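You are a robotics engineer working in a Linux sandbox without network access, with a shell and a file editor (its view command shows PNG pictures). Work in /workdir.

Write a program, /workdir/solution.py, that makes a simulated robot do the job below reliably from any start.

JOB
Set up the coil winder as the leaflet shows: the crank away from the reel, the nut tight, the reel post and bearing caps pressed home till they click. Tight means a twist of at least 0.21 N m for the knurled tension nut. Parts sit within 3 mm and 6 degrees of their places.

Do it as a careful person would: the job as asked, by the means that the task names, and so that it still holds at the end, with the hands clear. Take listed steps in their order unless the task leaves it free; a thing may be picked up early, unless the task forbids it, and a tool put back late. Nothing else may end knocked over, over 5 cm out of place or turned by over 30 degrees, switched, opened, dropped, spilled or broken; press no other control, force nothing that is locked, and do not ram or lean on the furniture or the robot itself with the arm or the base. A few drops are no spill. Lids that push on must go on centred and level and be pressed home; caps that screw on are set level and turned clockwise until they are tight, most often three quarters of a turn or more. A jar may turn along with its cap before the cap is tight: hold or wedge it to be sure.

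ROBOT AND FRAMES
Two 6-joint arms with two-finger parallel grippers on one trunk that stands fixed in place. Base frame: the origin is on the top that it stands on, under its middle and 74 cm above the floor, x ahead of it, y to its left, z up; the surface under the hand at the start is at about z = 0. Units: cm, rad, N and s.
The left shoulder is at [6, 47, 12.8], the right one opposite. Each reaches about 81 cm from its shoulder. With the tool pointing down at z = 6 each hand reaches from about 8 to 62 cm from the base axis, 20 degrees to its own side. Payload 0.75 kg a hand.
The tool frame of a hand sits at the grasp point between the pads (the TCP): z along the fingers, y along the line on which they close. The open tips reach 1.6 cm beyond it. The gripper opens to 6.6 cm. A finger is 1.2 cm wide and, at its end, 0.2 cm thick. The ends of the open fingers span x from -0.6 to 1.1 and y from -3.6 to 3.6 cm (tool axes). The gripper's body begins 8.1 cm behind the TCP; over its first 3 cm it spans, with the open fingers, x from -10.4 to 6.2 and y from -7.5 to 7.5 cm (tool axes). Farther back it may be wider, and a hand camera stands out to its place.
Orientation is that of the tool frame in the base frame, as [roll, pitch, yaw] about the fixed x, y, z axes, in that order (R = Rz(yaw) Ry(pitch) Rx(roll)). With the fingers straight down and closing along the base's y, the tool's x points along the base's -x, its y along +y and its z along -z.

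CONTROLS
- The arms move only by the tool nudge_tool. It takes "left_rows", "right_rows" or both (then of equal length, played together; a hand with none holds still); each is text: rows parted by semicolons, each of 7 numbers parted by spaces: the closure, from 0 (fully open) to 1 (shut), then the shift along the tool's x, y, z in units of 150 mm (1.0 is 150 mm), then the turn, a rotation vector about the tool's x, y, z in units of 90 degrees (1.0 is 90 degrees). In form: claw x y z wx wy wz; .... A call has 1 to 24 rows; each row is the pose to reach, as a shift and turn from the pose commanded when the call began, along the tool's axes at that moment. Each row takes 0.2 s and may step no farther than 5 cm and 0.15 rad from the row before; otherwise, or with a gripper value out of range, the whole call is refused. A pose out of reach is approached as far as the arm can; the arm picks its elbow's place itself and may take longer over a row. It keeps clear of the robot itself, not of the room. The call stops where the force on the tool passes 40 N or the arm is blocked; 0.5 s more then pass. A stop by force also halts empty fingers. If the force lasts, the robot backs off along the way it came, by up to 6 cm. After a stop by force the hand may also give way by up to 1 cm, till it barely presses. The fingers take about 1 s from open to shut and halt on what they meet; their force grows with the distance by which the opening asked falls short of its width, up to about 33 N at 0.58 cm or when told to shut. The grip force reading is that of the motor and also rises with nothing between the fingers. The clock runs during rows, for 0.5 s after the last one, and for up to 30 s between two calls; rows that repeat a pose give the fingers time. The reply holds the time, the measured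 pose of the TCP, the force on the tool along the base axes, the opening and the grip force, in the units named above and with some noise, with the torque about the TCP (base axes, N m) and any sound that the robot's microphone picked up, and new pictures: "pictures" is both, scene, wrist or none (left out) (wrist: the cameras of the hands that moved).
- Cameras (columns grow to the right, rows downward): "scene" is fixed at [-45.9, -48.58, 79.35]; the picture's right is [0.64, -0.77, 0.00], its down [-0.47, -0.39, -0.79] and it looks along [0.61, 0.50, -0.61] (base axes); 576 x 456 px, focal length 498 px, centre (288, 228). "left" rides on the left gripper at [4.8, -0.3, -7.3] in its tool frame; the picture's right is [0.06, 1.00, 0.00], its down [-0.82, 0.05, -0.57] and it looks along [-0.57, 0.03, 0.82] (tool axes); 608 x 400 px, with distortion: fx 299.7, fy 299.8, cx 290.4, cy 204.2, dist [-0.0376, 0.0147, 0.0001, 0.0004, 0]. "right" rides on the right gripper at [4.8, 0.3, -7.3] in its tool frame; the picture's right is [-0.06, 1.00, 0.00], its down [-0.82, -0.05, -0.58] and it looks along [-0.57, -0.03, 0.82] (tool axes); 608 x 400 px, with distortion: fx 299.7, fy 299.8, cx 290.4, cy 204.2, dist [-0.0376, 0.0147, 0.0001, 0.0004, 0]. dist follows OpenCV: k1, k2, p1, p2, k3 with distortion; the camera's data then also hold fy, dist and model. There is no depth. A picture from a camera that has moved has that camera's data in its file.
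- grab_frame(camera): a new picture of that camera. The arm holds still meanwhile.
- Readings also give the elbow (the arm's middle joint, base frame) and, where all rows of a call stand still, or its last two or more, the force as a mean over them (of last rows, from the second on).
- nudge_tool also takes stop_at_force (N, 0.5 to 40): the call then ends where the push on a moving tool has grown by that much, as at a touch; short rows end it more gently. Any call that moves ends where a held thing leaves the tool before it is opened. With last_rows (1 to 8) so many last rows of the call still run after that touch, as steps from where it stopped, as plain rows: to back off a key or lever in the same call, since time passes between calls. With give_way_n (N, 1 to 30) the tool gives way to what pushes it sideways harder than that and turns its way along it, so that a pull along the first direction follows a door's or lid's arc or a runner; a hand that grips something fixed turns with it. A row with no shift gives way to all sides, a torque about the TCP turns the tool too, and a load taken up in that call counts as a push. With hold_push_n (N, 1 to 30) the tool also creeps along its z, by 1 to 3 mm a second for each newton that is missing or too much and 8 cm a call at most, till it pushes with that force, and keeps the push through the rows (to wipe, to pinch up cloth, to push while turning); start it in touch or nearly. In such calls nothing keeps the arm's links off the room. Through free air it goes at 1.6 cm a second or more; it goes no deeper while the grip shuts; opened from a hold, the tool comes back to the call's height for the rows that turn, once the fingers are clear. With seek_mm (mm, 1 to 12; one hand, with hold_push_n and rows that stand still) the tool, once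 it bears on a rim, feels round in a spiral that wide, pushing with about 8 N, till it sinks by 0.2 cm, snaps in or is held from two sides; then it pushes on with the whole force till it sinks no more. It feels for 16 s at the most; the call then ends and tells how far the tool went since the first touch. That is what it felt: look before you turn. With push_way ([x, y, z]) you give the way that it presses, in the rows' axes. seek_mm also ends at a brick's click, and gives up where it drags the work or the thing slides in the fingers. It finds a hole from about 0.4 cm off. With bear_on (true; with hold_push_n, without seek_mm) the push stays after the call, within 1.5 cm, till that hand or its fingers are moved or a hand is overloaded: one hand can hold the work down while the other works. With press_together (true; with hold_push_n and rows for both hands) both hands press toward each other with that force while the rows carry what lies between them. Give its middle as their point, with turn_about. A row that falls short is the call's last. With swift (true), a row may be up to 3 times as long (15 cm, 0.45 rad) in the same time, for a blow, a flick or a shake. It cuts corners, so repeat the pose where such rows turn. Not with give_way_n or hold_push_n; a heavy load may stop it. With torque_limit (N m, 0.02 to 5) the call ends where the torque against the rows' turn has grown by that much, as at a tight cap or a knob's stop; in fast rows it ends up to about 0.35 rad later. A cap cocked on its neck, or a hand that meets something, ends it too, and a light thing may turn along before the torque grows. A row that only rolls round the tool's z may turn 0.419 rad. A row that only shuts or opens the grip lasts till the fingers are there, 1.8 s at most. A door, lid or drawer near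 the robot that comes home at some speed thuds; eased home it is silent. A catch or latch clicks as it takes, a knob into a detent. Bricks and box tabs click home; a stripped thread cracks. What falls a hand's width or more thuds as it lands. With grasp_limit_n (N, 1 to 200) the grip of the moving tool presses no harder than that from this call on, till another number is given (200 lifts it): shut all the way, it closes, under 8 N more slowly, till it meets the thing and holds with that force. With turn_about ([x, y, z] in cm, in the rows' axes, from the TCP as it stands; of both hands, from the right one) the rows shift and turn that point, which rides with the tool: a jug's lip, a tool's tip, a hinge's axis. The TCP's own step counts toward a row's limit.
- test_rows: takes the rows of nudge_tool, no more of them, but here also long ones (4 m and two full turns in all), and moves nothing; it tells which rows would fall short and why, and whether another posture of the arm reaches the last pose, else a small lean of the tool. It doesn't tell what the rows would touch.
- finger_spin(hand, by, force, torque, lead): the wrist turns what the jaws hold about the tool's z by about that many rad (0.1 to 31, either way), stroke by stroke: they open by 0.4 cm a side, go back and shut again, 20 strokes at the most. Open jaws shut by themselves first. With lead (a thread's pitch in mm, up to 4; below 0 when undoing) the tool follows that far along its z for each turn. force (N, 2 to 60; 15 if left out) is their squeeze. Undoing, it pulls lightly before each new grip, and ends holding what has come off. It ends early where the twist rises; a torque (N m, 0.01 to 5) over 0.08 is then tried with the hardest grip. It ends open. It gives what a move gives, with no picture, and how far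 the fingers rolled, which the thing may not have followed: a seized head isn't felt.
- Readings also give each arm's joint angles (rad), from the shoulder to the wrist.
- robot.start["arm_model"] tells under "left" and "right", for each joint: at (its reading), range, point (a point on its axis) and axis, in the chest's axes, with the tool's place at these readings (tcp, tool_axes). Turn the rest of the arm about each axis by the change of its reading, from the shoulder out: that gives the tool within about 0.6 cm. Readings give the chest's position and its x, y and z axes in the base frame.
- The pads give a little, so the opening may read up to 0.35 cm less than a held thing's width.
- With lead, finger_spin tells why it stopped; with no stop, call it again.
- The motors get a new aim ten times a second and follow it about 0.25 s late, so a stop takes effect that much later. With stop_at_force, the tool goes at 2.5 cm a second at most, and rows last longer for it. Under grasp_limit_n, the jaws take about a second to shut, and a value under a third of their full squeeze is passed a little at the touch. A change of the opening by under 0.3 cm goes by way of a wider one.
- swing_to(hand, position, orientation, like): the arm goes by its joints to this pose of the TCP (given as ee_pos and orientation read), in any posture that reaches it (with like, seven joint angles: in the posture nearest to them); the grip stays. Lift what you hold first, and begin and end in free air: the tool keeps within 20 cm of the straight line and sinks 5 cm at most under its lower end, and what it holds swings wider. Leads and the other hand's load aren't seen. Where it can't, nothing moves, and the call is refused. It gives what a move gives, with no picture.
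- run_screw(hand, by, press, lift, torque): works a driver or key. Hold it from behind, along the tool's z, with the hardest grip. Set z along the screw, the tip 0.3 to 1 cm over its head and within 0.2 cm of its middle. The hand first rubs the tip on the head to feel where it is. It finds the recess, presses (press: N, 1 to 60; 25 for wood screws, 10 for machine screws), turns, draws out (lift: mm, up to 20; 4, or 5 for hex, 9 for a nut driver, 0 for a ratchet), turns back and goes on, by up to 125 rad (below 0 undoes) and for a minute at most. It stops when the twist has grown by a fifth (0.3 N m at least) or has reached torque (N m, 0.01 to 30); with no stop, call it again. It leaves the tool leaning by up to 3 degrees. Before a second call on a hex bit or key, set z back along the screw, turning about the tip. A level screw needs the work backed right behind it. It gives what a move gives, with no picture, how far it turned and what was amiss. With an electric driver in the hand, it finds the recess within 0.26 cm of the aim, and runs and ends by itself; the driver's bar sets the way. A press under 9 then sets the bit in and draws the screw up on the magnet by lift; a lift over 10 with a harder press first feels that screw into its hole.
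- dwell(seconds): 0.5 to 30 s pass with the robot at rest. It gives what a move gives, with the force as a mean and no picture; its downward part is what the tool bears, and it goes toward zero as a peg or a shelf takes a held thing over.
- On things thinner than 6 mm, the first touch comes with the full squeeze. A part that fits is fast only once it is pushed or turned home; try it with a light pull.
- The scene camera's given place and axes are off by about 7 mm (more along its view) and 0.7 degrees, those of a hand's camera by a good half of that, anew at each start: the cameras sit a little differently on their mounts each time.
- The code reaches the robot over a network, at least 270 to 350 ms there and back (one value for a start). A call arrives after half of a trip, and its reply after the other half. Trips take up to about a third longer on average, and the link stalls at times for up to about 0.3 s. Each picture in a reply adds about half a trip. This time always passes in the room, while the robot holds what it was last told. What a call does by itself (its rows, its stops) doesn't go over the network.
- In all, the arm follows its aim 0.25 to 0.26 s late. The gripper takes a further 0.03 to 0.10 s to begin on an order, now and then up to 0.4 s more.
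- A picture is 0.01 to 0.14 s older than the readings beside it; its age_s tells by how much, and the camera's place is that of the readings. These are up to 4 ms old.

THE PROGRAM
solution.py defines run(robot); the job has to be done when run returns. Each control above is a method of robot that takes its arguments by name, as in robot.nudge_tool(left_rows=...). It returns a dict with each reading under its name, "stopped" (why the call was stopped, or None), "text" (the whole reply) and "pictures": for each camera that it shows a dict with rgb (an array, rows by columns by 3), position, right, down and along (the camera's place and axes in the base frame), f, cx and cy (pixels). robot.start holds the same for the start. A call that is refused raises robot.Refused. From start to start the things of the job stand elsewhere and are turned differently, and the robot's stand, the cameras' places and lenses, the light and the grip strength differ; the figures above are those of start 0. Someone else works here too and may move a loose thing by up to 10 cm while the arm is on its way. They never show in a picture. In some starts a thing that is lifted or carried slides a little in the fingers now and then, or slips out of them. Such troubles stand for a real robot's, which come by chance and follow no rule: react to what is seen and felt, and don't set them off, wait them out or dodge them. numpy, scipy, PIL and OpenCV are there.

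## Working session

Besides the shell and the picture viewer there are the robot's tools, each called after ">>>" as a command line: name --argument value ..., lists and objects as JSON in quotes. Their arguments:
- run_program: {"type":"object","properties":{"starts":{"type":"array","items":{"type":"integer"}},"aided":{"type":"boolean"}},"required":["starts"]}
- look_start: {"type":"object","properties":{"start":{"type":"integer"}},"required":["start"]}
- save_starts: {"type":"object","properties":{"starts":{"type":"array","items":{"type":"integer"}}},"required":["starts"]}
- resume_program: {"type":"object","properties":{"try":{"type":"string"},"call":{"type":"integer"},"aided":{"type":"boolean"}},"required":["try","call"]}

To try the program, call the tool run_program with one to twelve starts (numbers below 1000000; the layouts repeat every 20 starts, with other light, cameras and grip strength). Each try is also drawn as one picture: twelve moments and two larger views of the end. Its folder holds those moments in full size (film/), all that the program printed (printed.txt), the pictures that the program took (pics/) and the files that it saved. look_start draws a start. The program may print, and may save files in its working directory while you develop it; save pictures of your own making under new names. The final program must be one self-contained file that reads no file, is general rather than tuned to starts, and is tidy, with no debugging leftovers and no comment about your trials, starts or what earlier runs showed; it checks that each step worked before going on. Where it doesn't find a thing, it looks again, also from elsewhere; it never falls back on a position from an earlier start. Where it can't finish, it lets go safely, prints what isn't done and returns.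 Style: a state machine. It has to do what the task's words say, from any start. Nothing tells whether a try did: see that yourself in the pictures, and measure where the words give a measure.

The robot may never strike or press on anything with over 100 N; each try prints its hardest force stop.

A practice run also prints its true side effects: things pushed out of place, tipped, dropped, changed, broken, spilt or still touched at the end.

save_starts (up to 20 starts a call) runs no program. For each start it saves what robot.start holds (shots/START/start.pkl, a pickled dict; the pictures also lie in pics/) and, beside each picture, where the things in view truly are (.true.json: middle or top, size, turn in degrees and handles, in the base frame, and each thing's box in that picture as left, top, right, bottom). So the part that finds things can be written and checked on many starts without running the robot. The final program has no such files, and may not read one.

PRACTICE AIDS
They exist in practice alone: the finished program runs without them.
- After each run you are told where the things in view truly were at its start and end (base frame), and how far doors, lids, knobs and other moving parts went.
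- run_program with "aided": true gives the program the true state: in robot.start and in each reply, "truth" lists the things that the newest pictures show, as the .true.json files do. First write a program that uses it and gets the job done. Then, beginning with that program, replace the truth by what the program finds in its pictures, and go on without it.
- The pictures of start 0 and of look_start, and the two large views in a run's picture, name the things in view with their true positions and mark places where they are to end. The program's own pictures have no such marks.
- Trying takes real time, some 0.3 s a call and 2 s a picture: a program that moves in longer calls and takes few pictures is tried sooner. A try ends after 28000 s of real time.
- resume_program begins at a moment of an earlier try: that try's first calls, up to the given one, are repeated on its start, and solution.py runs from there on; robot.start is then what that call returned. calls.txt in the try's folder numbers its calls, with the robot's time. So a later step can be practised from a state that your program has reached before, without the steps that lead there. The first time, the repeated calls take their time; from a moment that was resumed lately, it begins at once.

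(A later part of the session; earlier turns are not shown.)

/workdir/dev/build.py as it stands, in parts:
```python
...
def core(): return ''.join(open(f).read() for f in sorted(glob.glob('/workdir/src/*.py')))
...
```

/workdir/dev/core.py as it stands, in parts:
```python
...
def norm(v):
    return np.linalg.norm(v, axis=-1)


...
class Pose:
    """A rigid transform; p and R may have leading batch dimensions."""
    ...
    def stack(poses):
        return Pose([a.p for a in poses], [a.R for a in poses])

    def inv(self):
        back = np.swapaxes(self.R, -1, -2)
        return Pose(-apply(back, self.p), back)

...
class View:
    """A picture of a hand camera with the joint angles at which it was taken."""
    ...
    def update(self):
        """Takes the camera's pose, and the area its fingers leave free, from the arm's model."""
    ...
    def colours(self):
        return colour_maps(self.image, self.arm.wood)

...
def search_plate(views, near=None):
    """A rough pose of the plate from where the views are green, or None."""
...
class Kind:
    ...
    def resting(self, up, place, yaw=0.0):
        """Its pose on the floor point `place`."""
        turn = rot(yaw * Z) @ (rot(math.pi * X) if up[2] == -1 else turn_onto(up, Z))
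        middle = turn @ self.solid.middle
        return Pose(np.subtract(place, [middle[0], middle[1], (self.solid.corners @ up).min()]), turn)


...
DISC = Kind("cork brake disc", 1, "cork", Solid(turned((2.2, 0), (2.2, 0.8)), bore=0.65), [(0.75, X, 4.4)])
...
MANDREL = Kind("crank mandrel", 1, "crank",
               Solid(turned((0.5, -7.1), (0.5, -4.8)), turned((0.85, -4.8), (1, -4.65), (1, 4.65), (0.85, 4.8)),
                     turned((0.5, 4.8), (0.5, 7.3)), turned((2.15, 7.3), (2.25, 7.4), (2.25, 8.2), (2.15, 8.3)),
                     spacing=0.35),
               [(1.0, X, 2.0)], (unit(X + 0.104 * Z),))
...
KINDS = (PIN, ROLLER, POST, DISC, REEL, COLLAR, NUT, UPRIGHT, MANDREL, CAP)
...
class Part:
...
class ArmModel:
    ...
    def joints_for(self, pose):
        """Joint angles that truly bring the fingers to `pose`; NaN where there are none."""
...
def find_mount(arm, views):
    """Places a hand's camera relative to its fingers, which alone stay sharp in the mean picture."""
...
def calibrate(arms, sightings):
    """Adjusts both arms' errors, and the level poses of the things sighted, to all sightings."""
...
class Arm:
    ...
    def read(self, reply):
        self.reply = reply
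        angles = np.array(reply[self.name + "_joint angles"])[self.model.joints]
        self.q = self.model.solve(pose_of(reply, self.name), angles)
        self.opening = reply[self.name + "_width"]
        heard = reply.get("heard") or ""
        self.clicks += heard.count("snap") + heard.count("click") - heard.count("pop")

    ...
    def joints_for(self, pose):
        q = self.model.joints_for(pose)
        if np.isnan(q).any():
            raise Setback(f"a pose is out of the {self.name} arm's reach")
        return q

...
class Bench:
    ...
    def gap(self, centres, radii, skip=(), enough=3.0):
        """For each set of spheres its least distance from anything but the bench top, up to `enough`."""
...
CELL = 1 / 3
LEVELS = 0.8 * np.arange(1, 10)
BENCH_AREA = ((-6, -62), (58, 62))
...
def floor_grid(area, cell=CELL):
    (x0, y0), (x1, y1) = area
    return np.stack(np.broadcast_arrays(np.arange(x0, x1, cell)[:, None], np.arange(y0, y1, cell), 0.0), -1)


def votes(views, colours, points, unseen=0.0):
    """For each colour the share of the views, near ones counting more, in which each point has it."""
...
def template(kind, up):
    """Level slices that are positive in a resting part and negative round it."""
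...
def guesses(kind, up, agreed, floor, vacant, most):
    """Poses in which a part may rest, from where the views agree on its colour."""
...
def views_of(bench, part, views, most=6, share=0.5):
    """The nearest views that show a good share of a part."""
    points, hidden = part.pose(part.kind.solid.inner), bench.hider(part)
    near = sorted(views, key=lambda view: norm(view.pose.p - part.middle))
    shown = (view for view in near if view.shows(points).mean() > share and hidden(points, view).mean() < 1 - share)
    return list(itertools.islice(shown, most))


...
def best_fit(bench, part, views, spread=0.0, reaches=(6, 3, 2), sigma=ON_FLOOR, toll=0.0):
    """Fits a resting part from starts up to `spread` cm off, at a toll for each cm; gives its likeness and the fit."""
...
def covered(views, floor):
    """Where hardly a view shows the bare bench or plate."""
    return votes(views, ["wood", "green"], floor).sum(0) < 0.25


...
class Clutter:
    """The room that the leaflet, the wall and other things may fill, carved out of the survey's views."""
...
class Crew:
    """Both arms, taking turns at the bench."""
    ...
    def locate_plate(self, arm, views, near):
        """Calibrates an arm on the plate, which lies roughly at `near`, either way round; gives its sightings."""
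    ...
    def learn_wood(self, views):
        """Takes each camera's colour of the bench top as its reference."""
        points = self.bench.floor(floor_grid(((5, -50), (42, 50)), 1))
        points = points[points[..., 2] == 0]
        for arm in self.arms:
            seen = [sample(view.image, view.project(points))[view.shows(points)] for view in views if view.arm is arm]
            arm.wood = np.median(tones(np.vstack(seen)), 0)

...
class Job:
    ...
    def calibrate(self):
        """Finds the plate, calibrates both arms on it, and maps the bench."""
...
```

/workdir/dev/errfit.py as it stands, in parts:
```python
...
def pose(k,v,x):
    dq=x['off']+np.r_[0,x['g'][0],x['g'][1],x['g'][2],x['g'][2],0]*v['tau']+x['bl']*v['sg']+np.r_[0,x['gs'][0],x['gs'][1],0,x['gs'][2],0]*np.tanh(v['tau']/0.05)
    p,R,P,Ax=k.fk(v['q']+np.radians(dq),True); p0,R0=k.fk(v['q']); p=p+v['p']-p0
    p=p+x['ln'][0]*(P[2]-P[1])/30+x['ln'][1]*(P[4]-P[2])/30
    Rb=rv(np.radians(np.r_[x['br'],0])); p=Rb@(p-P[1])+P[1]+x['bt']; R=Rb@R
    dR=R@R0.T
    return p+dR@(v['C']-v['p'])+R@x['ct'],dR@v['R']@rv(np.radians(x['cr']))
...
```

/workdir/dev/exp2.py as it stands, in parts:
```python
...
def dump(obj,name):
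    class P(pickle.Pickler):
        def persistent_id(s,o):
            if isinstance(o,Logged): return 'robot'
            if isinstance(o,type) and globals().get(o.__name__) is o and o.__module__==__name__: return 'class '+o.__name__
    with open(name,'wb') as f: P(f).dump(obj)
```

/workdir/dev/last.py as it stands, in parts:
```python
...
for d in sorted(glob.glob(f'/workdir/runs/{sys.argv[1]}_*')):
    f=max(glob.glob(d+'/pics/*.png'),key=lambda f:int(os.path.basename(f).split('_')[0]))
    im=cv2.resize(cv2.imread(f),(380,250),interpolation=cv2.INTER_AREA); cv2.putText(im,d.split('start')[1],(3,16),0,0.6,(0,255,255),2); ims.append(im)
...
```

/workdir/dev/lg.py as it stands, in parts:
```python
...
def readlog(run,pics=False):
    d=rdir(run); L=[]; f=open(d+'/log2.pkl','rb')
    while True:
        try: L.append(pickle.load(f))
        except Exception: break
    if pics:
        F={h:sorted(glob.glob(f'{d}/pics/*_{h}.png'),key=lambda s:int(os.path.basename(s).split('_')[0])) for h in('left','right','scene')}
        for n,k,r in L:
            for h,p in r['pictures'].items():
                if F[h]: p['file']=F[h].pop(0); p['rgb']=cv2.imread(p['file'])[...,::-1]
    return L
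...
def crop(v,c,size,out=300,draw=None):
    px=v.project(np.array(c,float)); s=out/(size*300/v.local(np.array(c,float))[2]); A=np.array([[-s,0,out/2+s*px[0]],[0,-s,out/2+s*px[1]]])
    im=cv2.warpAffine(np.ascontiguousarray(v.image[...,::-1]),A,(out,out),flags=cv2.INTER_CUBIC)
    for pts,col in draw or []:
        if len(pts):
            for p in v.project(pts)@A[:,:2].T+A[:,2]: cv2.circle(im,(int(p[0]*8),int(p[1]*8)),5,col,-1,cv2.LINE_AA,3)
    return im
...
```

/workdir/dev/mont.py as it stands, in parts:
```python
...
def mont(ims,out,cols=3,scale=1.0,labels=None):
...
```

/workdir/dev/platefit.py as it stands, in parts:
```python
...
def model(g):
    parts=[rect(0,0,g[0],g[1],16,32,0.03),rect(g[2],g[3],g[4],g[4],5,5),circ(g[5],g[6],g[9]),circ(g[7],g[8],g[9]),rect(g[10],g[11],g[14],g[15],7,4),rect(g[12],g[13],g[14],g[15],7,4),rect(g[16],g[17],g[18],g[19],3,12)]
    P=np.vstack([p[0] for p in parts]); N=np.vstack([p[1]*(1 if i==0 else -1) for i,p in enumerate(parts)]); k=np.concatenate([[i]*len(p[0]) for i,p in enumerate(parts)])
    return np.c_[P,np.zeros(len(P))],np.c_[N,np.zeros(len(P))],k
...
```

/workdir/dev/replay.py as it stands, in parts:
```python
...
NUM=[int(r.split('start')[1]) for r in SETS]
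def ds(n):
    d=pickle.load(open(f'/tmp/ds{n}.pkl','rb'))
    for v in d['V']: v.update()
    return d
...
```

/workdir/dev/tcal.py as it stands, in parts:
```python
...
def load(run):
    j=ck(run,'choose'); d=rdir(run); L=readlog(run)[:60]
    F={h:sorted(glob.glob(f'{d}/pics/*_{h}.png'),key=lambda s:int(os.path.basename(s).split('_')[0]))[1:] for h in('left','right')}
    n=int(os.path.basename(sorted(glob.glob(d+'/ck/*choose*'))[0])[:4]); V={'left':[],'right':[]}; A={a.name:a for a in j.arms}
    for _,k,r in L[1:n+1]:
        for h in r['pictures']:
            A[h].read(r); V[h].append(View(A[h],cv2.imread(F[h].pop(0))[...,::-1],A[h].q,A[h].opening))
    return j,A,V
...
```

>>> run_program --starts '[214]'

```text
start 214: the program ran to its end; ended at 1330 s after 461 calls; force stops 0; side effects: none; picture: runs/038_start214/film.png
truly, at the start (base frame, cm): winder upright middle [17.4, 22.2, 3.9], turned -4.0 degrees; winder upright middle [13.3, 14.6, 3.9], turned 11.0 degrees; crank mandrel middle [33.1, -29.1, 3.0], turned -90.0 degrees; cork brake disc middle [42.0, 0.9, 0.4], turned -145.0 degrees; copper wire reel middle [39.2, 38.7, 2.0], turned -105.0 degrees; blue collar middle [17.5, 28.3, 0.6], turned -159.0 degrees; guide pin middle [7.6, 9.3, 2.3], turned 113.0 degrees; guide roller middle [15.0, -35.7, 1.0], turned -162.0 degrees; guide pin middle [10.4, 20.3, 2.3], turned -9.0 degrees; guide roller middle [24.1, -33.6, 1.0], turned 172.0 degrees; bearing cap middle [33.3, -48.4, 0.9], turned -20.0 degrees; bearing cap middle [10.0, -10.4, 0.9], turned -71.0 degrees; reel post middle [23.0, 28.3, 4.7], turned 79.0 degrees; knurled tension nut middle [19.2, 45.5, 0.7], turned 40.0 degrees; grey felt pack middle [62.0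, 27.0, 1.8], turned -93.0 degrees; g clamp middle [52.5, 40.0, 1.3], turned 82.0 degrees
truly, at the end (base frame, cm): winder upright middle [17.4, 22.2, 3.9], turned -4.0 degrees; winder upright middle [13.3, 14.6, 3.9], turned 11.0 degrees; crank mandrel middle [33.1, -29.1, 3.0], turned -90.0 degrees; cork brake disc middle [42.0, 0.9, 0.4], turned -145.0 degrees; copper wire reel middle [39.2, 38.7, 2.0], turned -105.0 degrees; blue collar middle [17.5, 28.3, 0.6], turned -159.0 degrees; guide pin middle [31.4, -5.4, 3.1], turned -177.0 degrees; guide roller middle [31.3, -5.4, 3.4], turned -78.0 degrees; guide pin middle [31.4, 1.6, 3.1], turned 96.0 degrees; guide roller middle [31.4, 1.6, 3.4], turned 111.0 degrees; bearing cap middle [33.3, -48.4, 0.9], turned -20.0 degrees; bearing cap middle [10.0, -10.4, 0.9], turned -71.0 degrees; reel post middle [28.8, 8.6, 5.6], turned 0.0 degrees; knurled tension nut middle [19.2, 45.5, 0.7], turned 40.0 degrees; g clamp middle [52.5, 40.0, 1.3], turned 82.0 degrees; adjustable spanner middle [54.5, -44.0, 0.8], turned -98.0 degrees
No way was found to take the cork brake disc; looking again.
No way was found to take the cork brake disc; looking again.
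Not done: cork brake disc, copper wire reel, blue collar, knurled tension nut, winder upright, winder upright, crank mandrel, bearing cap, bearing cap
```

```bash
cd /workdir; grep -v "held\|sunk\|settled\|pressed" runs/038_start214/notes.txt | cut -c1-200 | awk 'NR<45 || /cork|search|choose|lose|asked/' | head -130; ls runs/038_start214/ck | tail -50 | tr '\n' ' '
```

```text
0 0s > calibrate cpu 1
22 60s sightings right 8 8 [25.9 -0.3  2.4] [28.23 -3.17  2.4 ]
43 122s sightings left 16 8 [28.23 -3.17  2.4 ] [28.04 -1.28  2.4 ]
43 122s plate [26.71 -2.14  2.4 ] -0.02 [0.13 0.12 0.2  0.09 0.18 0.05]
43 122s  found guide pin 0.97 [7.3  9.23 2.3 ] 0.00 
43 122s  found knurled tension nut 0.87 [19.04 45.35  0.7 ] 0.00 
43 122s  found winder upright 0.86 [13.04 14.51  3.9 ] 0.01 
43 122s  found crank mandrel 0.86 [ 32.81 -28.23   3.  ] 90.00 
43 122s  found winder upright 0.84 [17.23 22.06  3.9 ] 0.02 
43 122s  found copper wire reel 0.79 [39.01 38.45  2.  ] 0.02 
43 122s  found bearing cap 0.79 [  9.64 -10.48   0.9 ] 0.01 
43 122s  found guide roller 0.77 [ 14.74 -35.86   1.  ] 0.00 
43 122s  found guide pin 0.77 [10.19 20.17  2.3 ] 0.00 
43 122s  found guide roller 0.72 [ 23.86 -33.66   1.  ] 0.00 
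43 122s  found bearing cap 0.71 [ 33.05 -48.45   0.9 ] 0.00 
43 122s  found blue collar 0.76 [17.27 28.14  0.6 ] 0.00 
43 122s  found reel post 0.68 [22.86 28.16  4.7 ] 0.01 
43 122s  found cork brake disc 0.53 [48.63 57.44  2.2 ] 90.00 
43 122s > choose cpu 34
43 122s == plan guide pin left -0.29 1.20 2.80 lean 0.00 0.00 True [31.11  1.46  0.8 ]
43 122s > look cpu 40
45 156s asked left True [ 9.99 21.5   7.84] 25.81 [-0.  0. -1.] [ 0.96  0.27 -0.  ] 6.60 6.61
46 161s look 0.86 90 [ 0.31  0.64 -0.    0.   -0.    0.  ] 
46 161s > pick cpu 40
53 170s between 0.80 
55 173s closed 1.04 33.10 [-0.08  0.55 -0.91  0.23  0.49 -0.43]
56 175s > carry cpu 40
57 180s expected  lean 0.68 [ 0.   -0.01 -1.  ] 1.04
57 180s plate 0.98 79 [-0.17 -0.17  0.01  0.    0.    0.02]
57 180s > insert cpu 40
74 199s > press cpu 40
78 205s > check cpu 40
79 207s check 0.73 64 [-0.18  0.25  0.17 -0.28 -0.23  0.03] 
79 207s > advance cpu 41
79 207s > choose cpu 41
79 207s == plan guide pin left 0.93 1.20 2.80 lean 10.00 10.00 True [31.11 -5.54  0.8 ]
79 207s > look cpu 43
80 213s look 0.86 90 [ 0.25  0.56 -0.    0.   -0.   -0.  ] 
80 213s > pick cpu 44
87 222s between 0.87 
89 225s closed 1.08 32.90 [-0.55  0.3  -1.67  0.1   0.09  0.07]
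90 227s > carry cpu 44
91 230s expected  lean 10.13 [ 0.03 -0.17 -0.98] 1.08
91 230s plate 0.98 74 [-0.59 -0.38 -0.    0.    0.   -0.04]
109 252s > choose cpu 44
112 272s asked right True [ 24.21 -33.53   1.85] 22.67 [-0. -0. -1.] [-0.35  0.94 -0.  ] 4.80 4.81
114 273s asked right True [ 23.6  -34.35   5.28] 21.69 [-0. -0. -1.] [-0.35  0.94 -0.  ] 6.60 6.62
124 288s closed 2.99 32.70 [-0.61 -0.18 -0.34  0.13  0.09  0.04]
150 335s > choose cpu 58
153 353s asked right False [ 15.18 -35.53   1.77] 14.71 [-0.14 -0.1  -0.98] [-0.6  0.8 -0. ] 4.80 4.79
154 353s asked right True [ 15.02 -35.22   1.69] 14.86 [-0.14 -0.31 -0.94] [-0.92  0.4  -0.  ] 4.80 4.79
156 367s asked right True [ 15.65 -35.16   5.19] 15.30 [-0.14 -0.31 -0.94] [-0.92  0.4  -0.  ] 6.60 6.55
166 382s closed 3.06 33.40 [-0.9   0.62  0.24 -0.05  0.21  0.38]
196 422s > choose cpu 83
198 427s asked left True [23.02 31.33  4.31] 23.14 [-0.   -0.52 -0.86] [ 1. -0.  0.] 6.60 6.58
199 427s asked left True [25.21 30.28  4.31] 25.47 [-0.36 -0.36 -0.86] [ 0.71 -0.71  0.  ] 6.60 6.58
207 461s asked left True [23.06 27.82  7.45] 25.68 [-0.  0. -1.] [ 0.95  0.33 -0.  ] 2.80 2.80
209 463s asked left True [22.38 30.29 12.2 ] 23.41 [-0.  0. -1.] [ 0.95  0.33 -0.  ] 6.60 6.58
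219 478s closed 1.10 33.00 [-0.77 -0.13 -1.2  -0.05  0.19 -0.25]
237 504s > choose cpu 94
237 504s lose cork brake disc [48.63 57.44  2.2 ]
237 504s > choose cpu 96
237 504s > search cpu 96
237 504s > choose cpu 96
237 504s > search cpu 96
237 504s > choose cpu 96
237 504s > search cpu 96
262 573s > choose cpu 113
262 573s > search cpu 113
287 658s  has cork brake disc 0.54 [50.78 51.29  2.2 ] 90.00 
287 658s > choose cpu 128
287 658s lose cork brake disc [50.78 51.29  2.2 ]
287 658s > choose cpu 131
287 658s > search cpu 131
287 658s > choose cpu 131
287 658s > search cpu 131
287 658s > choose cpu 131
287 658s > search cpu 131
313 746s  has cork brake disc 0.57 [51.32 51.34  2.2 ] 90.00 
313 746s > choose cpu 146
313 746s == plan cork brake disc left 9.75 4.40 5.00 lean 41.03 50.00 True [28.52  8.46  2.8 ]
316 789s lose cork brake disc [51.32 51.34  2.2 ]
316 789s > choose cpu 173
316 789s > search cpu 173
316 789s > choose cpu 173
316 789s > search cpu 173
316 789s > choose cpu 173
316 789s > search cpu 173
342 862s > choose cpu 188
342 862s > search cpu 188
345 888s > choose cpu 189
345 888s > search cpu 189
371 960s  has cork brake disc 0.54 [49.69 50.45  2.2 ] 90.00 
371 960s > choose cpu 204
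371 960s == plan cork brake disc left 6.17 4.40 5.00 lean 45.00 45.00 True [28.52  8.46  2.8 ]
373 1001s lose cork brake disc [49.69 50.45  2.2 ]
373 1001s > choose cpu 226
373 1001s > search cpu 226
373 1001s > choose cpu 226
373 1001s > search cpu 226
373 1001s > choose cpu 226
373 1001s > search cpu 226
400 1074s  has cork brake disc 0.53 [55.86 51.52  2.2 ] 90.00 
400 1074s > choose cpu 241
400 1074s == plan cork brake disc left 11.27 4.40 6.00 lean 22.27 10.00 False [12.88  0.14  2.2 ]
401 1109s lose cork brake disc [55.86 51.52  2.2 ]
401 1109s > choose cpu 287
401 1109s > search cpu 287
401 1109s > choose cpu 287
401 1109s > search cpu 287
403 1117s > choose cpu 287
403 1117s > search cpu 287
428 1186s  has cork brake disc 0.53 [55.38 51.31  2.2 ] 90.00 
428 1186s > choose cpu 303
428 1186s == plan cork brake disc left 13.00 4.40 5.00 lean 27.99 20.00 False [12.1  0.   2.2]
430 1222s lose cork brake disc [55.38 51.31  2.2 ]
430 1222s > choose cpu 413
430 1222s > search cpu 413
430 1222s > choose cpu 413
430 1222s > search cpu 413
431 1228s > choose cpu 414
431 1228s > search cpu 414
457 1298s  has cork brake disc 0.53 [56.44 51.72  0.4 ] 0.00 
457 1298s > choose cpu 430
457 1298s == plan cork brake disc left 1.18 4.40 6.00 lean 20.00 20.00 True [28.52  8.46  2.8 ]
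458 1318s lose cork brake disc [56.44 51.72  0.4 ]
458 1318s > choose cpu 432
458 1318s > search cpu 432
458 1318s > choose cpu 432
458 1318s > search cpu 432
0167_carry.pkl 0168_insert.pkl 0191_press.pkl 0195_check.pkl 0196_advance.pkl 0196_choose.pkl 0207_look.pkl 0210_pick.pkl 0220_carry.pkl 0221_insert.pkl 0232_press.pkl 0236_check.pkl 0237_advance.pkl 0237_choose.pkl 0237_search.pkl 0262_choose.pkl 0262_search.pkl 0287_choose.pkl 0287_search.pkl 0313_choose.pkl 0313_look.pkl 0316_choose.pkl 0316_search.pkl 0342_choose.pkl 0342_search.pkl 0345_choose.pkl 0345_search.pkl 0371_choose.pkl 0371_look.pkl 0373_choose.pkl 0373_search.pkl 0400_choose.pkl 0400_look.pkl 0401_choose.pkl 0401_search.pkl 0403_choose.pkl 0403_search.pkl 0428_choose.pkl 0428_look.pkl 0430_choose.pkl 0430_search.pkl 0431_choose.pkl 0431_search.pkl 0457_choose.pkl 0457_look.pkl 0458_choose.pkl 0458_search.pkl 0460_choose.pkl 0460_finish.pkl clutter.pkl 
```

```bash
cd /workdir; ls /tmp/ds*.pkl | tr '\n' ' '; cat dev/tfind.py; cat dev/vfind.py; cat dev/colstat.py; cat dev/mont.py
```

```text
/tmp/ds0.pkl /tmp/ds1.pkl /tmp/ds10.pkl /tmp/ds13.pkl /tmp/ds17.pkl /tmp/ds19.pkl /tmp/ds2.pkl /tmp/ds3.pkl /tmp/ds42.pkl /tmp/ds44.pkl /tmp/ds46.pkl /tmp/ds48.pkl /tmp/ds49.pkl /tmp/ds5.pkl /tmp/ds51.pkl /tmp/ds52.pkl /tmp/ds53.pkl /tmp/ds54.pkl /tmp/ds55.pkl /tmp/ds56.pkl /tmp/ds58.pkl /tmp/ds7.pkl from replay import *
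a=sys.argv[1:]; 
for s in NUM[int(a[0][1:])::2] if a[0][0]=='h' else map(int,a):
    d=ds(s); c=d['crew']; b=c.bench; t0=time.time(); V=d['V']
    if os.environ.get('SURVEY'): V=V[:12]+V[20:32]
    b.clutter=Clutter(); c.overview=[]; b.phantoms=[]; c.look_for_parts(V,BENCH_AREA); o=''; t1=time.time(); b.clutter.carve(b,V)
    core._dump(c,f'/tmp/A{s}.pkl')
    for p in sorted(b.parts,key=lambda p:KINDS.index(p.kind)):
        t=min(d['T'],key=lambda t:norm(p.middle-t['centre'])); e=norm(p.middle-t['centre']); ok=t['name']==p.kind.name and e<2.2 and (p.kind is MANDREL or abs(p.pose.tilt/DEG-t['tilt'])<5)
        if not ok or p.likeness<0.72: o+=f" {p.kind.name[-4:]} {p.likeness:.2f}"+('' if ok else f" WRONG[{t['name'][-6:]} {e:.1f} t{p.pose.tilt/DEG:.0f} {p.middle.round()}]")
    print(s,round(t1-t0),round(time.time()-t1),o,[k.name for k in b.missing()],flush=True)
from load import *
from lg import crop
K={k.name:k for k in KINDS}; T=[]
for s,name,sel in eval(sys.argv[1]):
    d=ds(s); b=Bench(list(d.arms.values())); b.pose=d.plate.pose; A=[(sc,Part(K[n],p)) for sc,n,p in pickle.load(open(f'/tmp/A{s}.pkl','rb')) if name in n]; A.sort(key=lambda c:-c[0])
    tr=[t for t in d.T if name in t['name']]
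    if sel=='false': sc,p=[c for c in A if min(norm(c[1].middle-t['centre']) for t in tr)>3][0]
    else:
        best=[([c for c in A if norm(c[1].middle-t['centre'])<3]+[(0,Part(A[0][1].kind,level_pose(*t['centre'][:2],0,(t['yaw']+90)*DEG)))])[0] for t in tr]; i=np.argmin([c[0] for c in best]); sc,p=best[i]; print(tr[i])
    print(s,sc,p.middle,p.pose.tilt/DEG,p.pose.yaw/DEG)
    V=views_of(b,p,d.W); T+=[crop(v,p.middle,16,290,[(p.pose(p.kind.solid.edges(p.pose.inv()(v.pose.p))[0]),(0,255,0))]) for v in V]+[np.zeros((290,290,3),np.uint8)]*(6-len(V))
mont(T,'v/a.jpg',6)
from load import *
K={k.name:k for k in KINDS}
def feat(c):
    l=np.log(c.astype(float)+8); return np.stack([l[...,0]-l[...,1],l[...,1]-l[...,2],l[...,1]],-1)
C={}
rng=np.random.default_rng(0)
for s in(20,22,25,8,30,33,37,39):
    d=pickle.load(open(f'dev/d{s}.pkl','rb'))
    for h in('left','right'):
        W=[v for v in d.V if v.arm.name==h]
        g=np.c_[rng.uniform(5,42,3000),rng.uniform(-50,50,3000),np.zeros(3000)]
        g=g[~PLATE_BODY.contains(d.plate.pose.inv()(g+Z))]
        w=np.vstack([sample(v.image,v.project(g))[v.shows(g)] for v in W]); ref=np.median(feat(w),0)
        pl=d.plate.pose(np.c_[rng.uniform(-4,7,300),rng.uniform(-14,14,300),np.zeros(300)]); pc=np.vstack([sample(v.image,v.project(pl))[v.shows(pl)] for v in W])
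        print(s,h,np.median(w,0),ref,'plate',np.median(feat(pc),0)-ref)
        C.setdefault('wood',[]).append((feat(w)-ref)[rng.choice(len(w),300)])
        for t in d.T:
            if t['name'] not in K or t['tilt']>5 or 'mandrel' in t['name']: continue
            k=K[t['name']]; P=level_pose(*t['centre'][:2],0,(t['yaw']+90)*DEG); m=P(k.solid.middle)
            for v in W:
                if v.shows(m[None])[0] and norm(v.pose.p-m)<45:
                    f=fit_shape(k.solid,P,[v],[.6,.6,.05,.001,.001,.02],(10,6,3,2))
                    if f.support<.6: continue
                    pts=f.pose(k.solid.middle+rng.uniform(-1,1,(200,3))*k.solid.bounds.half); pts=pts[np.min([p.distance(f.pose.inv()(pts)) for p in k.solid.pieces],0)<-.25]; pts=pts[v.shows(pts)][:25]
                    C.setdefault(k.name,[]).append(feat(sample(v.image,v.project(pts)))-ref)
C={k:np.vstack(c) for k,c in C.items()}; pickle.dump(C,open('/tmp/C.pkl','wb'))

T=[]
for k,c in C.items():
    im=np.full((300,600,3),255,np.uint8)
    for j,(i0,lo,sc) in enumerate([(0,-1.5,100),(2,-2,100)]):
        for g in np.arange(-3,3,.5):
            x=int((g-lo)*sc); y=int(150-g*80)
            if 0<=x<300: cv2.line(im,(x+300*j,0),(x+300*j,300),(150,150,150) if g==0 else (225,225,225))
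            cv2.line(im,(0,y),(600,y),(150,150,150) if g==0 else (225,225,225))
        for cc,col in((C['wood'],(120,200,250)),(c,(200,0,0))):
            cc=cc[rng.choice(len(cc),3000)]; im[np.clip(150-cc[:,1]*80,0,299).astype(int),np.clip((cc[:,i0]-lo)*sc,0,299).astype(int)+300*j]=col
    cv2.putText(im,k,(5,15),0,.5,(0,0,0)); T.append(im); print(k,np.percentile(c,[10,50,90],axis=0).T.round(2).tolist())
mont(T,'v/b.png',3)
import sys, cv2, numpy as np
def mont(ims,out,cols=3,scale=1.0,labels=None):
    ims=[cv2.resize(i,None,fx=scale,fy=scale,interpolation=cv2.INTER_CUBIC if scale>1 else cv2.INTER_AREA) if scale!=1 else i.copy() for i in ims]
    H=max(i.shape[0] for i in ims); W=max(i.shape[1] for i in ims)
    rows=(len(ims)+cols-1)//cols
    M=np.zeros((rows*H,cols*W,3),np.uint8)
    for k,i in enumerate(ims):
        if labels: cv2.putText(i,str(labels[k]),(5,18),0,0.55,(0,255,255),2)
        M[k//cols*H:k//cols*H+i.shape[0],k%cols*W:k%cols*W+i.shape[1]]=i
    cv2.imwrite(out,M)
if __name__=='__main__':
    out,cols,scale=sys.argv[1],int(sys.argv[2]),float(sys.argv[3])
    fs=sys.argv[4:]
    ims=[cv2.imread(f) for f in fs]
    if scale<0: ims=[i[::-1,::-1].copy() for i in ims]
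    mont(ims,out,cols,abs(scale),[f.split('/')[-1][:-4] for f in fs])
```

>>> save_starts --starts '[200,201,202,203,204,205,206,207,208,209,210,211,212,213,214,215,216,217,218,219]'

```text
shots/200: start.pkl, pics/000_scene.true.json, pics/000_right.true.json, pics/000_left.true.json
shots/201: start.pkl, pics/000_scene.true.json, pics/000_right.true.json, pics/000_left.true.json
shots/202: start.pkl, pics/000_scene.true.json, pics/000_right.true.json, pics/000_left.true.json
shots/203: start.pkl, pics/000_scene.true.json, pics/000_right.true.json, pics/000_left.true.json
shots/204: start.pkl, pics/000_scene.true.json, pics/000_right.true.json, pics/000_left.true.json
shots/205: start.pkl, pics/000_scene.true.json, pics/000_right.true.json, pics/000_left.true.json
shots/206: start.pkl, pics/000_scene.true.json, pics/000_right.true.json, pics/000_left.true.json
shots/207: start.pkl, pics/000_scene.true.json, pics/000_right.true.json, pics/000_left.true.json
shots/208: start.pkl, pics/000_scene.true.json, pics/000_right.true.json, pics/000_left.true.json
shots/209: start.pkl, pics/000_scene.true.json, pics/000_right.true.json, pics/000_left.true.json
shots/210: start.pkl, pics/000_scene.true.json, pics/000_right.true.json, pics/000_left.true.json
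shots/211: start.pkl, pics/000_scene.true.json, pics/000_right.true.json, pics/000_left.true.json
shots/212: start.pkl, pics/000_scene.true.json, pics/000_right.true.json, pics/000_left.true.json
shots/213: start.pkl, pics/000_scene.true.json, pics/000_right.true.json, pics/000_left.true.json
shots/214: start.pkl, pics/000_scene.true.json, pics/000_right.true.json, pics/000_left.true.json
shots/215: start.pkl, pics/000_scene.true.json, pics/000_right.true.json, pics/000_left.true.json
shots/216: start.pkl, pics/000_scene.true.json, pics/000_right.true.json, pics/000_left.true.json
shots/217: start.pkl, pics/000_scene.true.json, pics/000_right.true.json, pics/000_left.true.json
shots/218: start.pkl, pics/000_scene.true.json, pics/000_right.true.json, pics/000_left.true.json
shots/219: start.pkl, pics/000_scene.true.json, pics/000_right.true.json, pics/000_left.true.json
```

```bash
cd /workdir; cat runs/037_start214/pics/003_right.json; echo; for r in runs/02[4-9]_* runs/03*; do echo -n "$(basename $r):$(ls $r/start.pkl 2>/dev/null | wc -l):$(ls $r/pics | grep -c png) "; done; echo; ls shots | tr '\n' ' '; free -g; du -sh /tmp/ds54.pkl; df -h /tmp | tail -1
```

```text
{"position": [30.59, -37.98, 31.1], "right": [0.8007, 0.599, -0.0068], "down": [0.4946, -0.6546, 0.5717], "along": [0.338, -0.4612, -0.8204], "f": 299.7, "cx": 290.4, "cy": 204.2, "fy": 299.8, "dist": [-0.0376, 0.0147, 0.0001, 0.0004, 0], "model": "radial", "age_s": 0.039}
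024_start0:1:111 024_start10:1:109 024_start13:1:124 024_start14:1:114 024_start15:1:99 024_start17:1:135 024_start19:1:105 024_start2:1:694 024_start3:1:108 024_start4:1:108 024_start6:1:110 024_start9:1:124 025_start0:0:3 025_start1:0:3 025_start2:0:3 026_start0:0:3 026_start1:0:3 027_start1:1:106 027_start11:1:105 027_start12:1:106 027_start15:1:113 027_start16:1:106 027_start2:1:120 027_start29:1:114 027_start35:1:110 027_start5:1:111 027_start7:1:104 027_start8:1:108 027_start9:1:110 028_start60:1:113 028_start61:1:114 028_start62:1:116 028_start63:1:729 028_start64:1:103 028_start66:1:105 028_start70:1:115 028_start73:1:375 028_start74:1:116 028_start77:1:123 028_start78:1:140 028_start79:1:102 029_start73:1:121 029_start78:1:108 029_start80:1:115 029_start82:1:130 029_start85:1:110 029_start87:1:105 029_start89:1:107 029_start90:1:108 029_start92:1:106 029_start93:1:112 029_start95:1:103 029_start97:1:119 030_start100:0:136 030_start101:0:110 030_start102:0:123 030_start103:0:111 030_start104:0:116 030_start105:0:111 030_start106:0:107 030_start107:0:114 030_start108:0:115 030_start109:0:110 031_start110:0:138 031_start111:0:104 031_start112:0:109 031_start113:0:123 031_start114:0:110 031_start115:0:111 031_start116:0:106 031_start117:0:117 031_start118:0:102 031_start119:0:107 033_start100:1:106 033_start102:1:138 033_start107:1:104 033_start108:1:106 033_start110:1:115 033_start120:1:109 033_start121:1:111 033_start122:1:131 033_start123:1:117 033_start124:1:612 034_start130:1:405 034_start131:1:361 034_start132:1:290 034_start133:1:463 034_start134:1:259 034_start135:1:412 035_start130:1:218 035_start131:1:365 035_start133:1:269 035_start136:1:241 035_start137:1:351 035_start138:1:225 035_start139:1:127 035_start140:1:315 036_start200:0:112 036_start201:0:107 036_start202:0:162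 036_start203:0:112 036_start204:0:104 036_start205:0:104 036_start206:0:108 036_start207:0:105 036_start208:0:103 036_start209:0:105 037_start210:0:107 037_start211:0:103 037_start212:0:106 037_start213:0:121 037_start214:0:345 037_start215:0:106 037_start216:0:140 037_start217:0:120 037_start218:0:102 037_start219:0:104 038_start214:1:270 
0 1 10 100 101 102 103 104 105 106 107 108 109 11 110 111 112 113 114 115 116 117 118 119 12 13 14 15 16 17 18 19 2 200 201 202 203 204 205 206 207 208 209 210 211 212 213 214 215 216 217 218 219 3 4 5 6 7 8 9                total        used        free      shared  buff/cache   available
Mem:               3           0           3           0           0           3
Swap:              0           0           0
38M	/tmp/ds54.pkl
/dev/vda        252G   16G   66G  20% /
```

```bash
cd /workdir; cat py; cat > dev/replay2.py <<'E'
from lg import *
import types
def runs():
    o={}
    for d in sorted(glob.glob('/workdir/runs/02[7-9]_*')+glob.glob('/workdir/runs/0[3-9]*')):
        n=int(d.split('start')[1])
        if n>20 and len(glob.glob(d+'/pics/*.png'))>=43 and not d.startswith('/workdir/runs/032'): o.setdefault(n,d)
    return o
def startof(n,d):
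    return pickle.load(open(d+'/start.pkl' if os.path.exists(d+'/start.pkl') else f'/workdir/shots/{n}/start.pkl','rb'))
def view_of(arm,f):
    j=json.load(open(f[:-4]+'.json')); m=arm.model
    axes=Rotation.from_matrix(np.transpose([j[k] for k in("right","down","along")])).as_matrix()
    tool=Pose(j['position'],axes)@arm.mount0.inv(); e,l=m.errors,m.limits; m.errors=e*0; m.limits=l+[-.5,.5]; core.WRIST_REACH=60.5
    q=m.joints_for(tool); m.errors,m.limits=e,l; core.WRIST_REACH=59.6
    return View(arm,cv2.imread(f)[...,::-1],q,6.6)
def files(d,h): return [f for f in sorted(glob.glob(f'{d}/pics/*_{h}.png'),key=lambda s:int(os.path.basename(s).split('_')[0]))][1:]
if __name__=='__main__':
  for n,d in list(runs().items())[int(sys.argv[1])::2]:
    if os.path.exists(f'/tmp/ds{n}.pkl'): continue
    try:
        c=Crew(types.SimpleNamespace(start=startof(n,d))); S=[]; V=[]
        for arm in c.arms:
            arm.mount0=arm.model.mount
            W=[view_of(arm,f) for f in files(d,arm.name)[:20]]; wide,views=W[:12],W[12:]
            plate=c.bench.pose if S else search_plate(wide)
            find_mount(arm,views+wide); S+=c.locate_plate(arm,views,plate); V+=W
        calibrate(c.arms,S)
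        for v in V: v.update()
        c.learn_wood(V)
        for a in c.arms: a.robot=a.reply=None
        pickle.dump(dict(crew=c,V=V,dir=d),open(f'/tmp/ds{n}.pkl','wb')); print(n,len(V),len(S),c.bench.pose.p,flush=True)
    except Exception as e: print(n,'FAIL',repr(e),flush=True)
E
(./py dev/replay2.py 0 > /tmp/r0.txt 2>&1 & ./py dev/replay2.py 1 > /tmp/r1.txt 2>&1; wait); cat /tmp/r0.txt /tmp/r1.txt | awk '{printf "%s | ", $0} NR%3==0{print ""}'
```

```text
#!/bin/bash
PYTHONPATH=$PYTHONPATH:/workdir/dev exec python3 "$@"
29 40 16 [27.3    7.948  2.4  ] | 60 40 16 [22.268 -6.866  2.4  ] | 62 40 15 [26.919  7.88   2.4  ] | 
64 40 16 [27.075 -2.037  2.4  ] | 70 40 16 [26.677 -2.326  2.4  ] | 74 40 16 [26.591 -2.052  2.4  ] | 
78 40 16 [26.745 -1.935  2.4  ] | 80 40 16 [22.311 -6.673  2.4  ] | 85 40 16 [26.812 -1.589  2.4  ] | 
89 40 16 [27.444  8.057  2.4  ] | 92 40 16 [27.217  8.1    2.4  ] | 95 40 16 [27.509 -1.793  2.4  ] | 
100 40 16 [22.199 -6.873  2.4  ] | 102 40 16 [26.996  8.041  2.4  ] | 104 40 16 [27.001 -2.064  2.4  ] | 
106 40 16 [26.868 -1.975  2.4  ] | 108 40 16 [26.935 -2.3    2.4  ] | 110 40 16 [26.672 -2.446  2.4  ] | 
112 40 16 [27.121  8.083  2.4  ] | 114 40 16 [26.821 -1.974  2.4  ] | 116 40 16 [26.628 -2.009  2.4  ] | 
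118 40 16 [26.833 -2.119  2.4  ] | 120 40 16 [22.018 -6.804  2.4  ] | 122 40 16 [27.184  8.165  2.4  ] | 
124 40 16 [26.992 -1.916  2.4  ] | 131 40 16 [26.934 -1.82   2.4  ] | 133 40 16 [27.616  2.546  2.4  ] | 
135 40 16 [27.331 -1.783  2.4  ] | 137 40 16 [27.12  -1.629  2.4  ] | 139 40 16 [22.787 -2.308  2.4  ] | 
200 40 16 [22.338 -6.891  2.4  ] | 202 40 16 [26.992  7.849  2.4  ] | 204 40 16 [26.971 -2.065  2.4  ] | 
206 40 16 [26.878 -1.927  2.4  ] | 208 40 16 [27.297 -2.068  2.4  ] | 210 40 16 [26.788 -2.401  2.4  ] | 
212 40 16 [27.029  7.955  2.4  ] | 214 40 16 [26.719 -1.973  2.4  ] | 216 40 16 [26.536 -2.008  2.4  ] | 
218 40 16 [26.848 -1.97   2.4  ] | 35 40 16 [27.25 -1.99  2.4 ] | 61 40 16 [26.695 -2.074  2.4  ] | 
63 40 16 [27.196 -1.616  2.4  ] | 66 40 16 [26.499 -2.036  2.4  ] | 73 40 16 [27.881  2.566  2.4  ] | 
77 40 16 [26.928 -1.714  2.4  ] | 79 40 16 [22.633 -2.517  2.4  ] | 82 40 16 [27.2    8.118  2.4  ] | 
87 40 16 [26.876 -1.888  2.4  ] | 90 40 16 [26.775 -2.462  2.4  ] | 93 40 16 [27.543  2.477  2.4  ] | 
97 40 16 [26.952 -1.5    2.4  ] | 101 40 16 [26.716 -2.224  2.4  ] | 103 40 16 [27.255 -1.908  2.4  ] | 
105 40 16 [26.955 -1.569  2.4  ] | 107 40 16 [26.616 -2.007  2.4  ] | 109 40 16 [27.03   7.852  2.4  ] | 
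111 40 16 [26.575 -2.032  2.4  ] | 113 40 16 [27.981  2.705  2.4  ] | 115 40 16 [27.423 -1.885  2.4  ] | 
117 40 16 [27.175 -1.446  2.4  ] | 119 40 16 [22.373 -2.42   2.4  ] | 121 40 16 [26.508 -2.239  2.4  ] | 
123 40 16 [27.262 -1.676  2.4  ] | 130 40 16 [27.017 -2.209  2.4  ] | 132 40 16 [27.234  8.119  2.4  ] | 
134 40 16 [26.652 -2.28   2.4  ] | 136 40 16 [26.537 -1.933  2.4  ] | 138 40 16 [26.781 -2.15   2.4  ] | 
140 40 16 [22.077 -6.739  2.4  ] | 201 40 16 [26.415 -2.261  2.4  ] | 203 40 16 [27.178 -1.926  2.4  ] | 
205 40 16 [26.788 -1.576  2.4  ] | 207 40 16 [26.504 -2.006  2.4  ] | 209 40 16 [27.217  8.102  2.4  ] | 
211 40 16 [26.487 -2.015  2.4  ] | 213 40 16 [27.88   2.749  2.4  ] | 215 40 16 [27.52 -1.87  2.4 ] | 
217 40 16 [27.158 -1.49   2.4  ] | 219 40 16 [22.473 -2.426  2.4  ] | 
```

```bash
cd /workdir; cat > dev/dsl.py <<'E'
from replay import *
if not os.path.exists('/tmp/truths.pkl'):
    T={}
    for n in NUM: T.setdefault(n%20,pickle.load(open(f'/tmp/ds{n}.pkl','rb'))['T'])
    pickle.dump(T,open('/tmp/truths.pkl','wb'))
TR=pickle.load(open('/tmp/truths.pkl','rb'))
ALL=sorted(int(f[7:-4]) for f in glob.glob('/tmp/ds*.pkl'))
PC={0:(22,-7),19:(22,-2),2:(27,8),9:(27,8),12:(27,8),13:(27,3)}
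def true_places(n,b,kind):
    P=b.pose@Pose([*PC.get(n%20,(27,-2)),2.4]).inv()
    return [(P(t['centre']),t) for t in TR[n%20] if t['name']==kind.name]
E
cat > dev/t.py <<'E'
from dsl import *
T=[]
for n in (214,134):
    d=ds(n); c=d['crew']; b=c.bench; b.clutter=Clutter(); V=d['V']
    p,t=true_places(n,b,DISC)[0]; part=Part(DISC,DISC.resting(Z,p*[1,1,0]))
    near=views_of(b,part,V); sc,fit=best_fit(b,part,near,0.5)
    print(n,sc,fit.support,fit.pose.p-part.pose.p,votes(near,['cork'],fit.pose(DISC.solid.inner)).mean(),[a.wood for a in c.arms])
    T+=[crop(v,p,14,240) for v in near]
    for v in near:
        w=copy.copy(v); w.image=np.repeat(v.colours['cork'][...,None],3,2); T.append(crop(w,p,14,240))
    floor=b.floor(floor_grid(BENCH_AREA)); ag=np.stack([votes(V,['cork'],floor+h*Z) for h in LEVELS],1)[0]
    print([g.p[:2].round(1) for g in guesses(DISC,Z,ag,floor,np.ones(floor.shape[:2]),12)], template(DISC,Z).shape)
    cv2.imwrite(f'v/ag{n}.png',cv2.resize((ag[0]*255).astype(np.uint8)[::-1,::-1],None,fx=2,fy=2))
mont(T,'v/a.jpg',6)
cv2.imwrite('v/b.png',np.hstack([cv2.imread(f'v/ag{n}.png') for n in (214,134)]))
E
./py dev/t.py
```

```text
214 0.8586297035217285 0.8586297326380444 [ 0.021  0.019 -0.003] 0.6113075 [array([0.329, 0.45 , 5.088], dtype=float32), array([0.247, 0.359, 5.075], dtype=float32)]
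[array([53. , 44.7]), array([52.3, 40.3]), array([57.7, 51.7]), array([57.7, 33.3]), array([57.7, 39.3]), array([49. , 51.3]), array([-2. , 57.3]), array([18.3, 49.3]), array([-3.3, 39. ]), array([ 32.7, -21.7]), array([47.7, 55.7]), array([3.3, 7. ])] (1, 25, 25)
134 0.8603838086128235 0.8603837851911659 [ 0.003  0.013 -0.005] 0.74512273 [array([0.21 , 0.383, 4.99 ], dtype=float32), array([0.192, 0.372, 5.063], dtype=float32)]
[array([57.7, 51.3]), array([53. , 44.3]), array([57.7, 33. ]), array([41.3,  0.7]), array([52. , 40.7]), array([49. , 51.3]), array([-3.3, 38.7]), array([57.7, 39.3]), array([18.3, 49. ]), array([ 7. , 58.7]), array([45. , 42.3]), array([15.3, 38.3])] (1, 25, 25)
```

View /workdir/v/a.jpg

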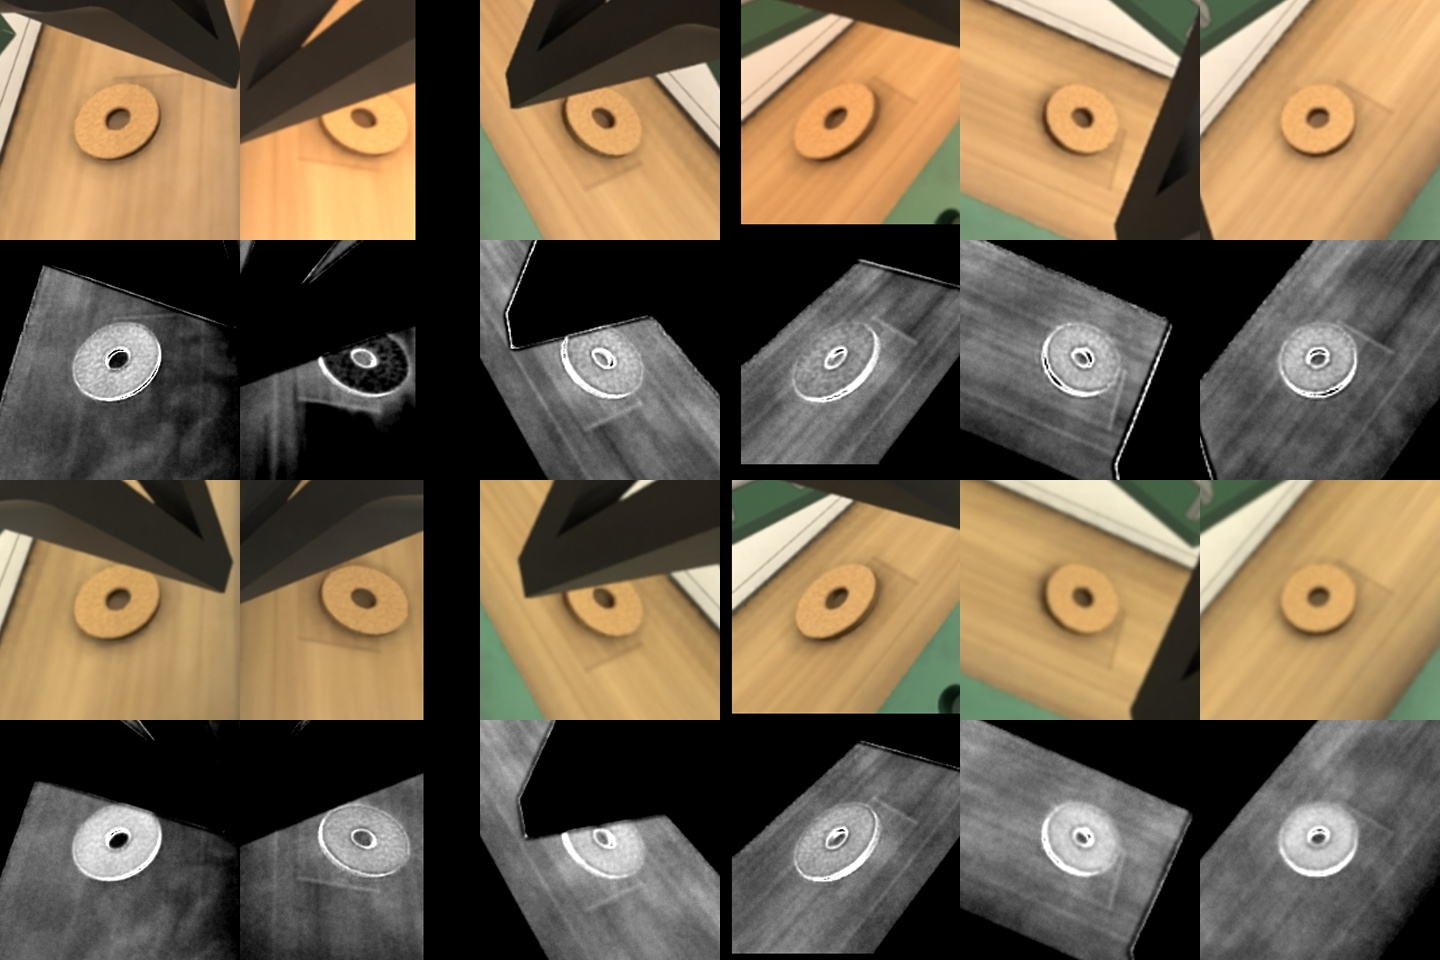

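View /workdir/v/b.png

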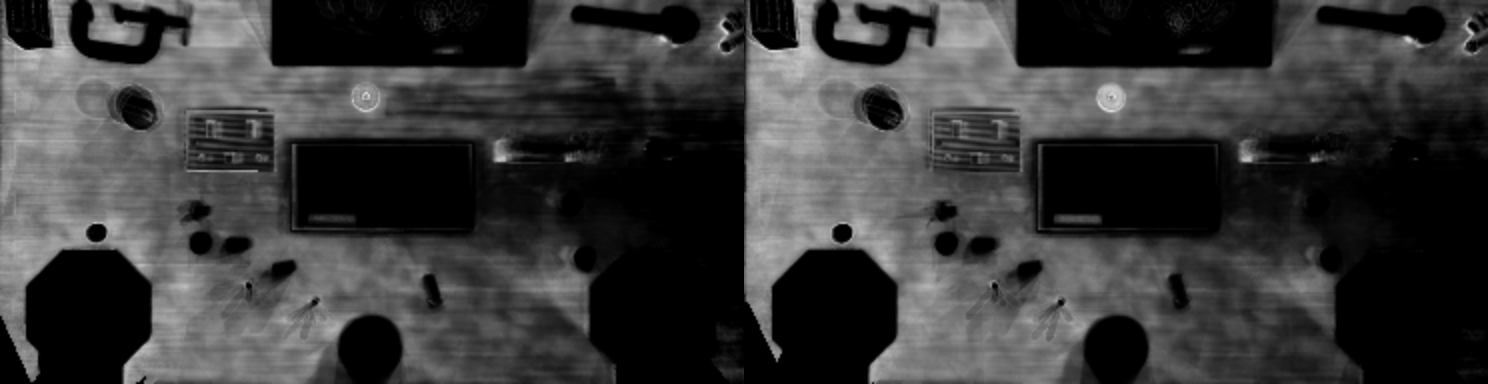

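```bash
cd /workdir; cat > dev/trank.py <<'E'
from dsl import *
for n in ALL[int(sys.argv[1])::2]:
    d=ds(n); c=d['crew']; b=c.bench; b.clutter=Clutter(); b.parts=[]; V=d['V']
    floor=b.floor(floor_grid(BENCH_AREA)); cols=list({k.colour for k in KINDS})
    ag=dict(zip(cols,np.stack([votes(V,cols,floor+h*Z) for h in LEVELS],1)))
    bulk = CELL * ndimage.distance_transform_edt(covered(V, floor)) > 4
    vac=(CELL * ndimage.distance_transform_edt(~bulk) > 4)&(b.gap((floor + 0.9 * Z).reshape(-1, 1, 3), np.zeros(1)) > 0).reshape(bulk.shape)
    pickle.dump(dict(ag={k:v.astype(np.float16) for k,v in ag.items()},vac=vac,floor=floor,pose=b.pose),open(f'/tmp/ag{n}.pkl','wb'))
E
cat > dev/trank2.py <<'E'
from dsl import *
exec(open(sys.argv[2]).read()) if len(sys.argv)>2 else 0
KS=[k for k in KINDS if k is not MANDREL and any(w in k.name for w in sys.argv[1].split(','))]
R={k:[] for k in KS}
for n in ALL:
    a=pickle.load(open(f'/tmp/ag{n}.pkl','rb')); b=NS(pose=a['pose'])
    for k in KS:
        for p,t in true_places(n,b,k):
            best=99
            for up in k.ups[:1] if t['tilt']<5 else k.ups[1:]:
                G=list(guesses(k,up,a['ag'][k.colour].astype(np.float32),a['floor'],a['vac'],40))
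                best=min([best]+[i%40 for i,g in enumerate(G) if norm(g(k.solid.middle)-p)<1.3])
            R[k].append((best,n))
for k in KS: print(k.name,len(R[k]),np.bincount(np.minimum([r for r,n in R[k]],5)),sorted(r for r in R[k] if r[0]>=4))
E
time (./py dev/trank.py 0 & ./py dev/trank.py 1; wait); time (./py dev/trank2.py pin,roller,post,disc,wire,collar,nut & ./py dev/trank2.py upright,cap; wait)
```

```text
guide pin 204 [116  88] []
guide roller 204 [102 100   2] []
reel post 102 [102] []
cork brake disc 102 [51 23 10  7  2  9] [(4, 78), (4, 112), (5, 92), (6, 29), (6, 49), (6, 58), (6, 89), (6, 109), (6, 138), (6, 209), (17, 214)]
copper wire reel 102 [102] []
blue collar 102 [97  5] []
knurled tension nut 102 [98  4] []
winder upright 204 [115  78   7   2   2] [(4, 111), (4, 211)]
bearing cap 204 [102 102] []
real	2m50.496s
user	5m31.919s
sys	0m1.923s

real	1m55.325s
user	2m12.104s
sys	0m1.474s
```

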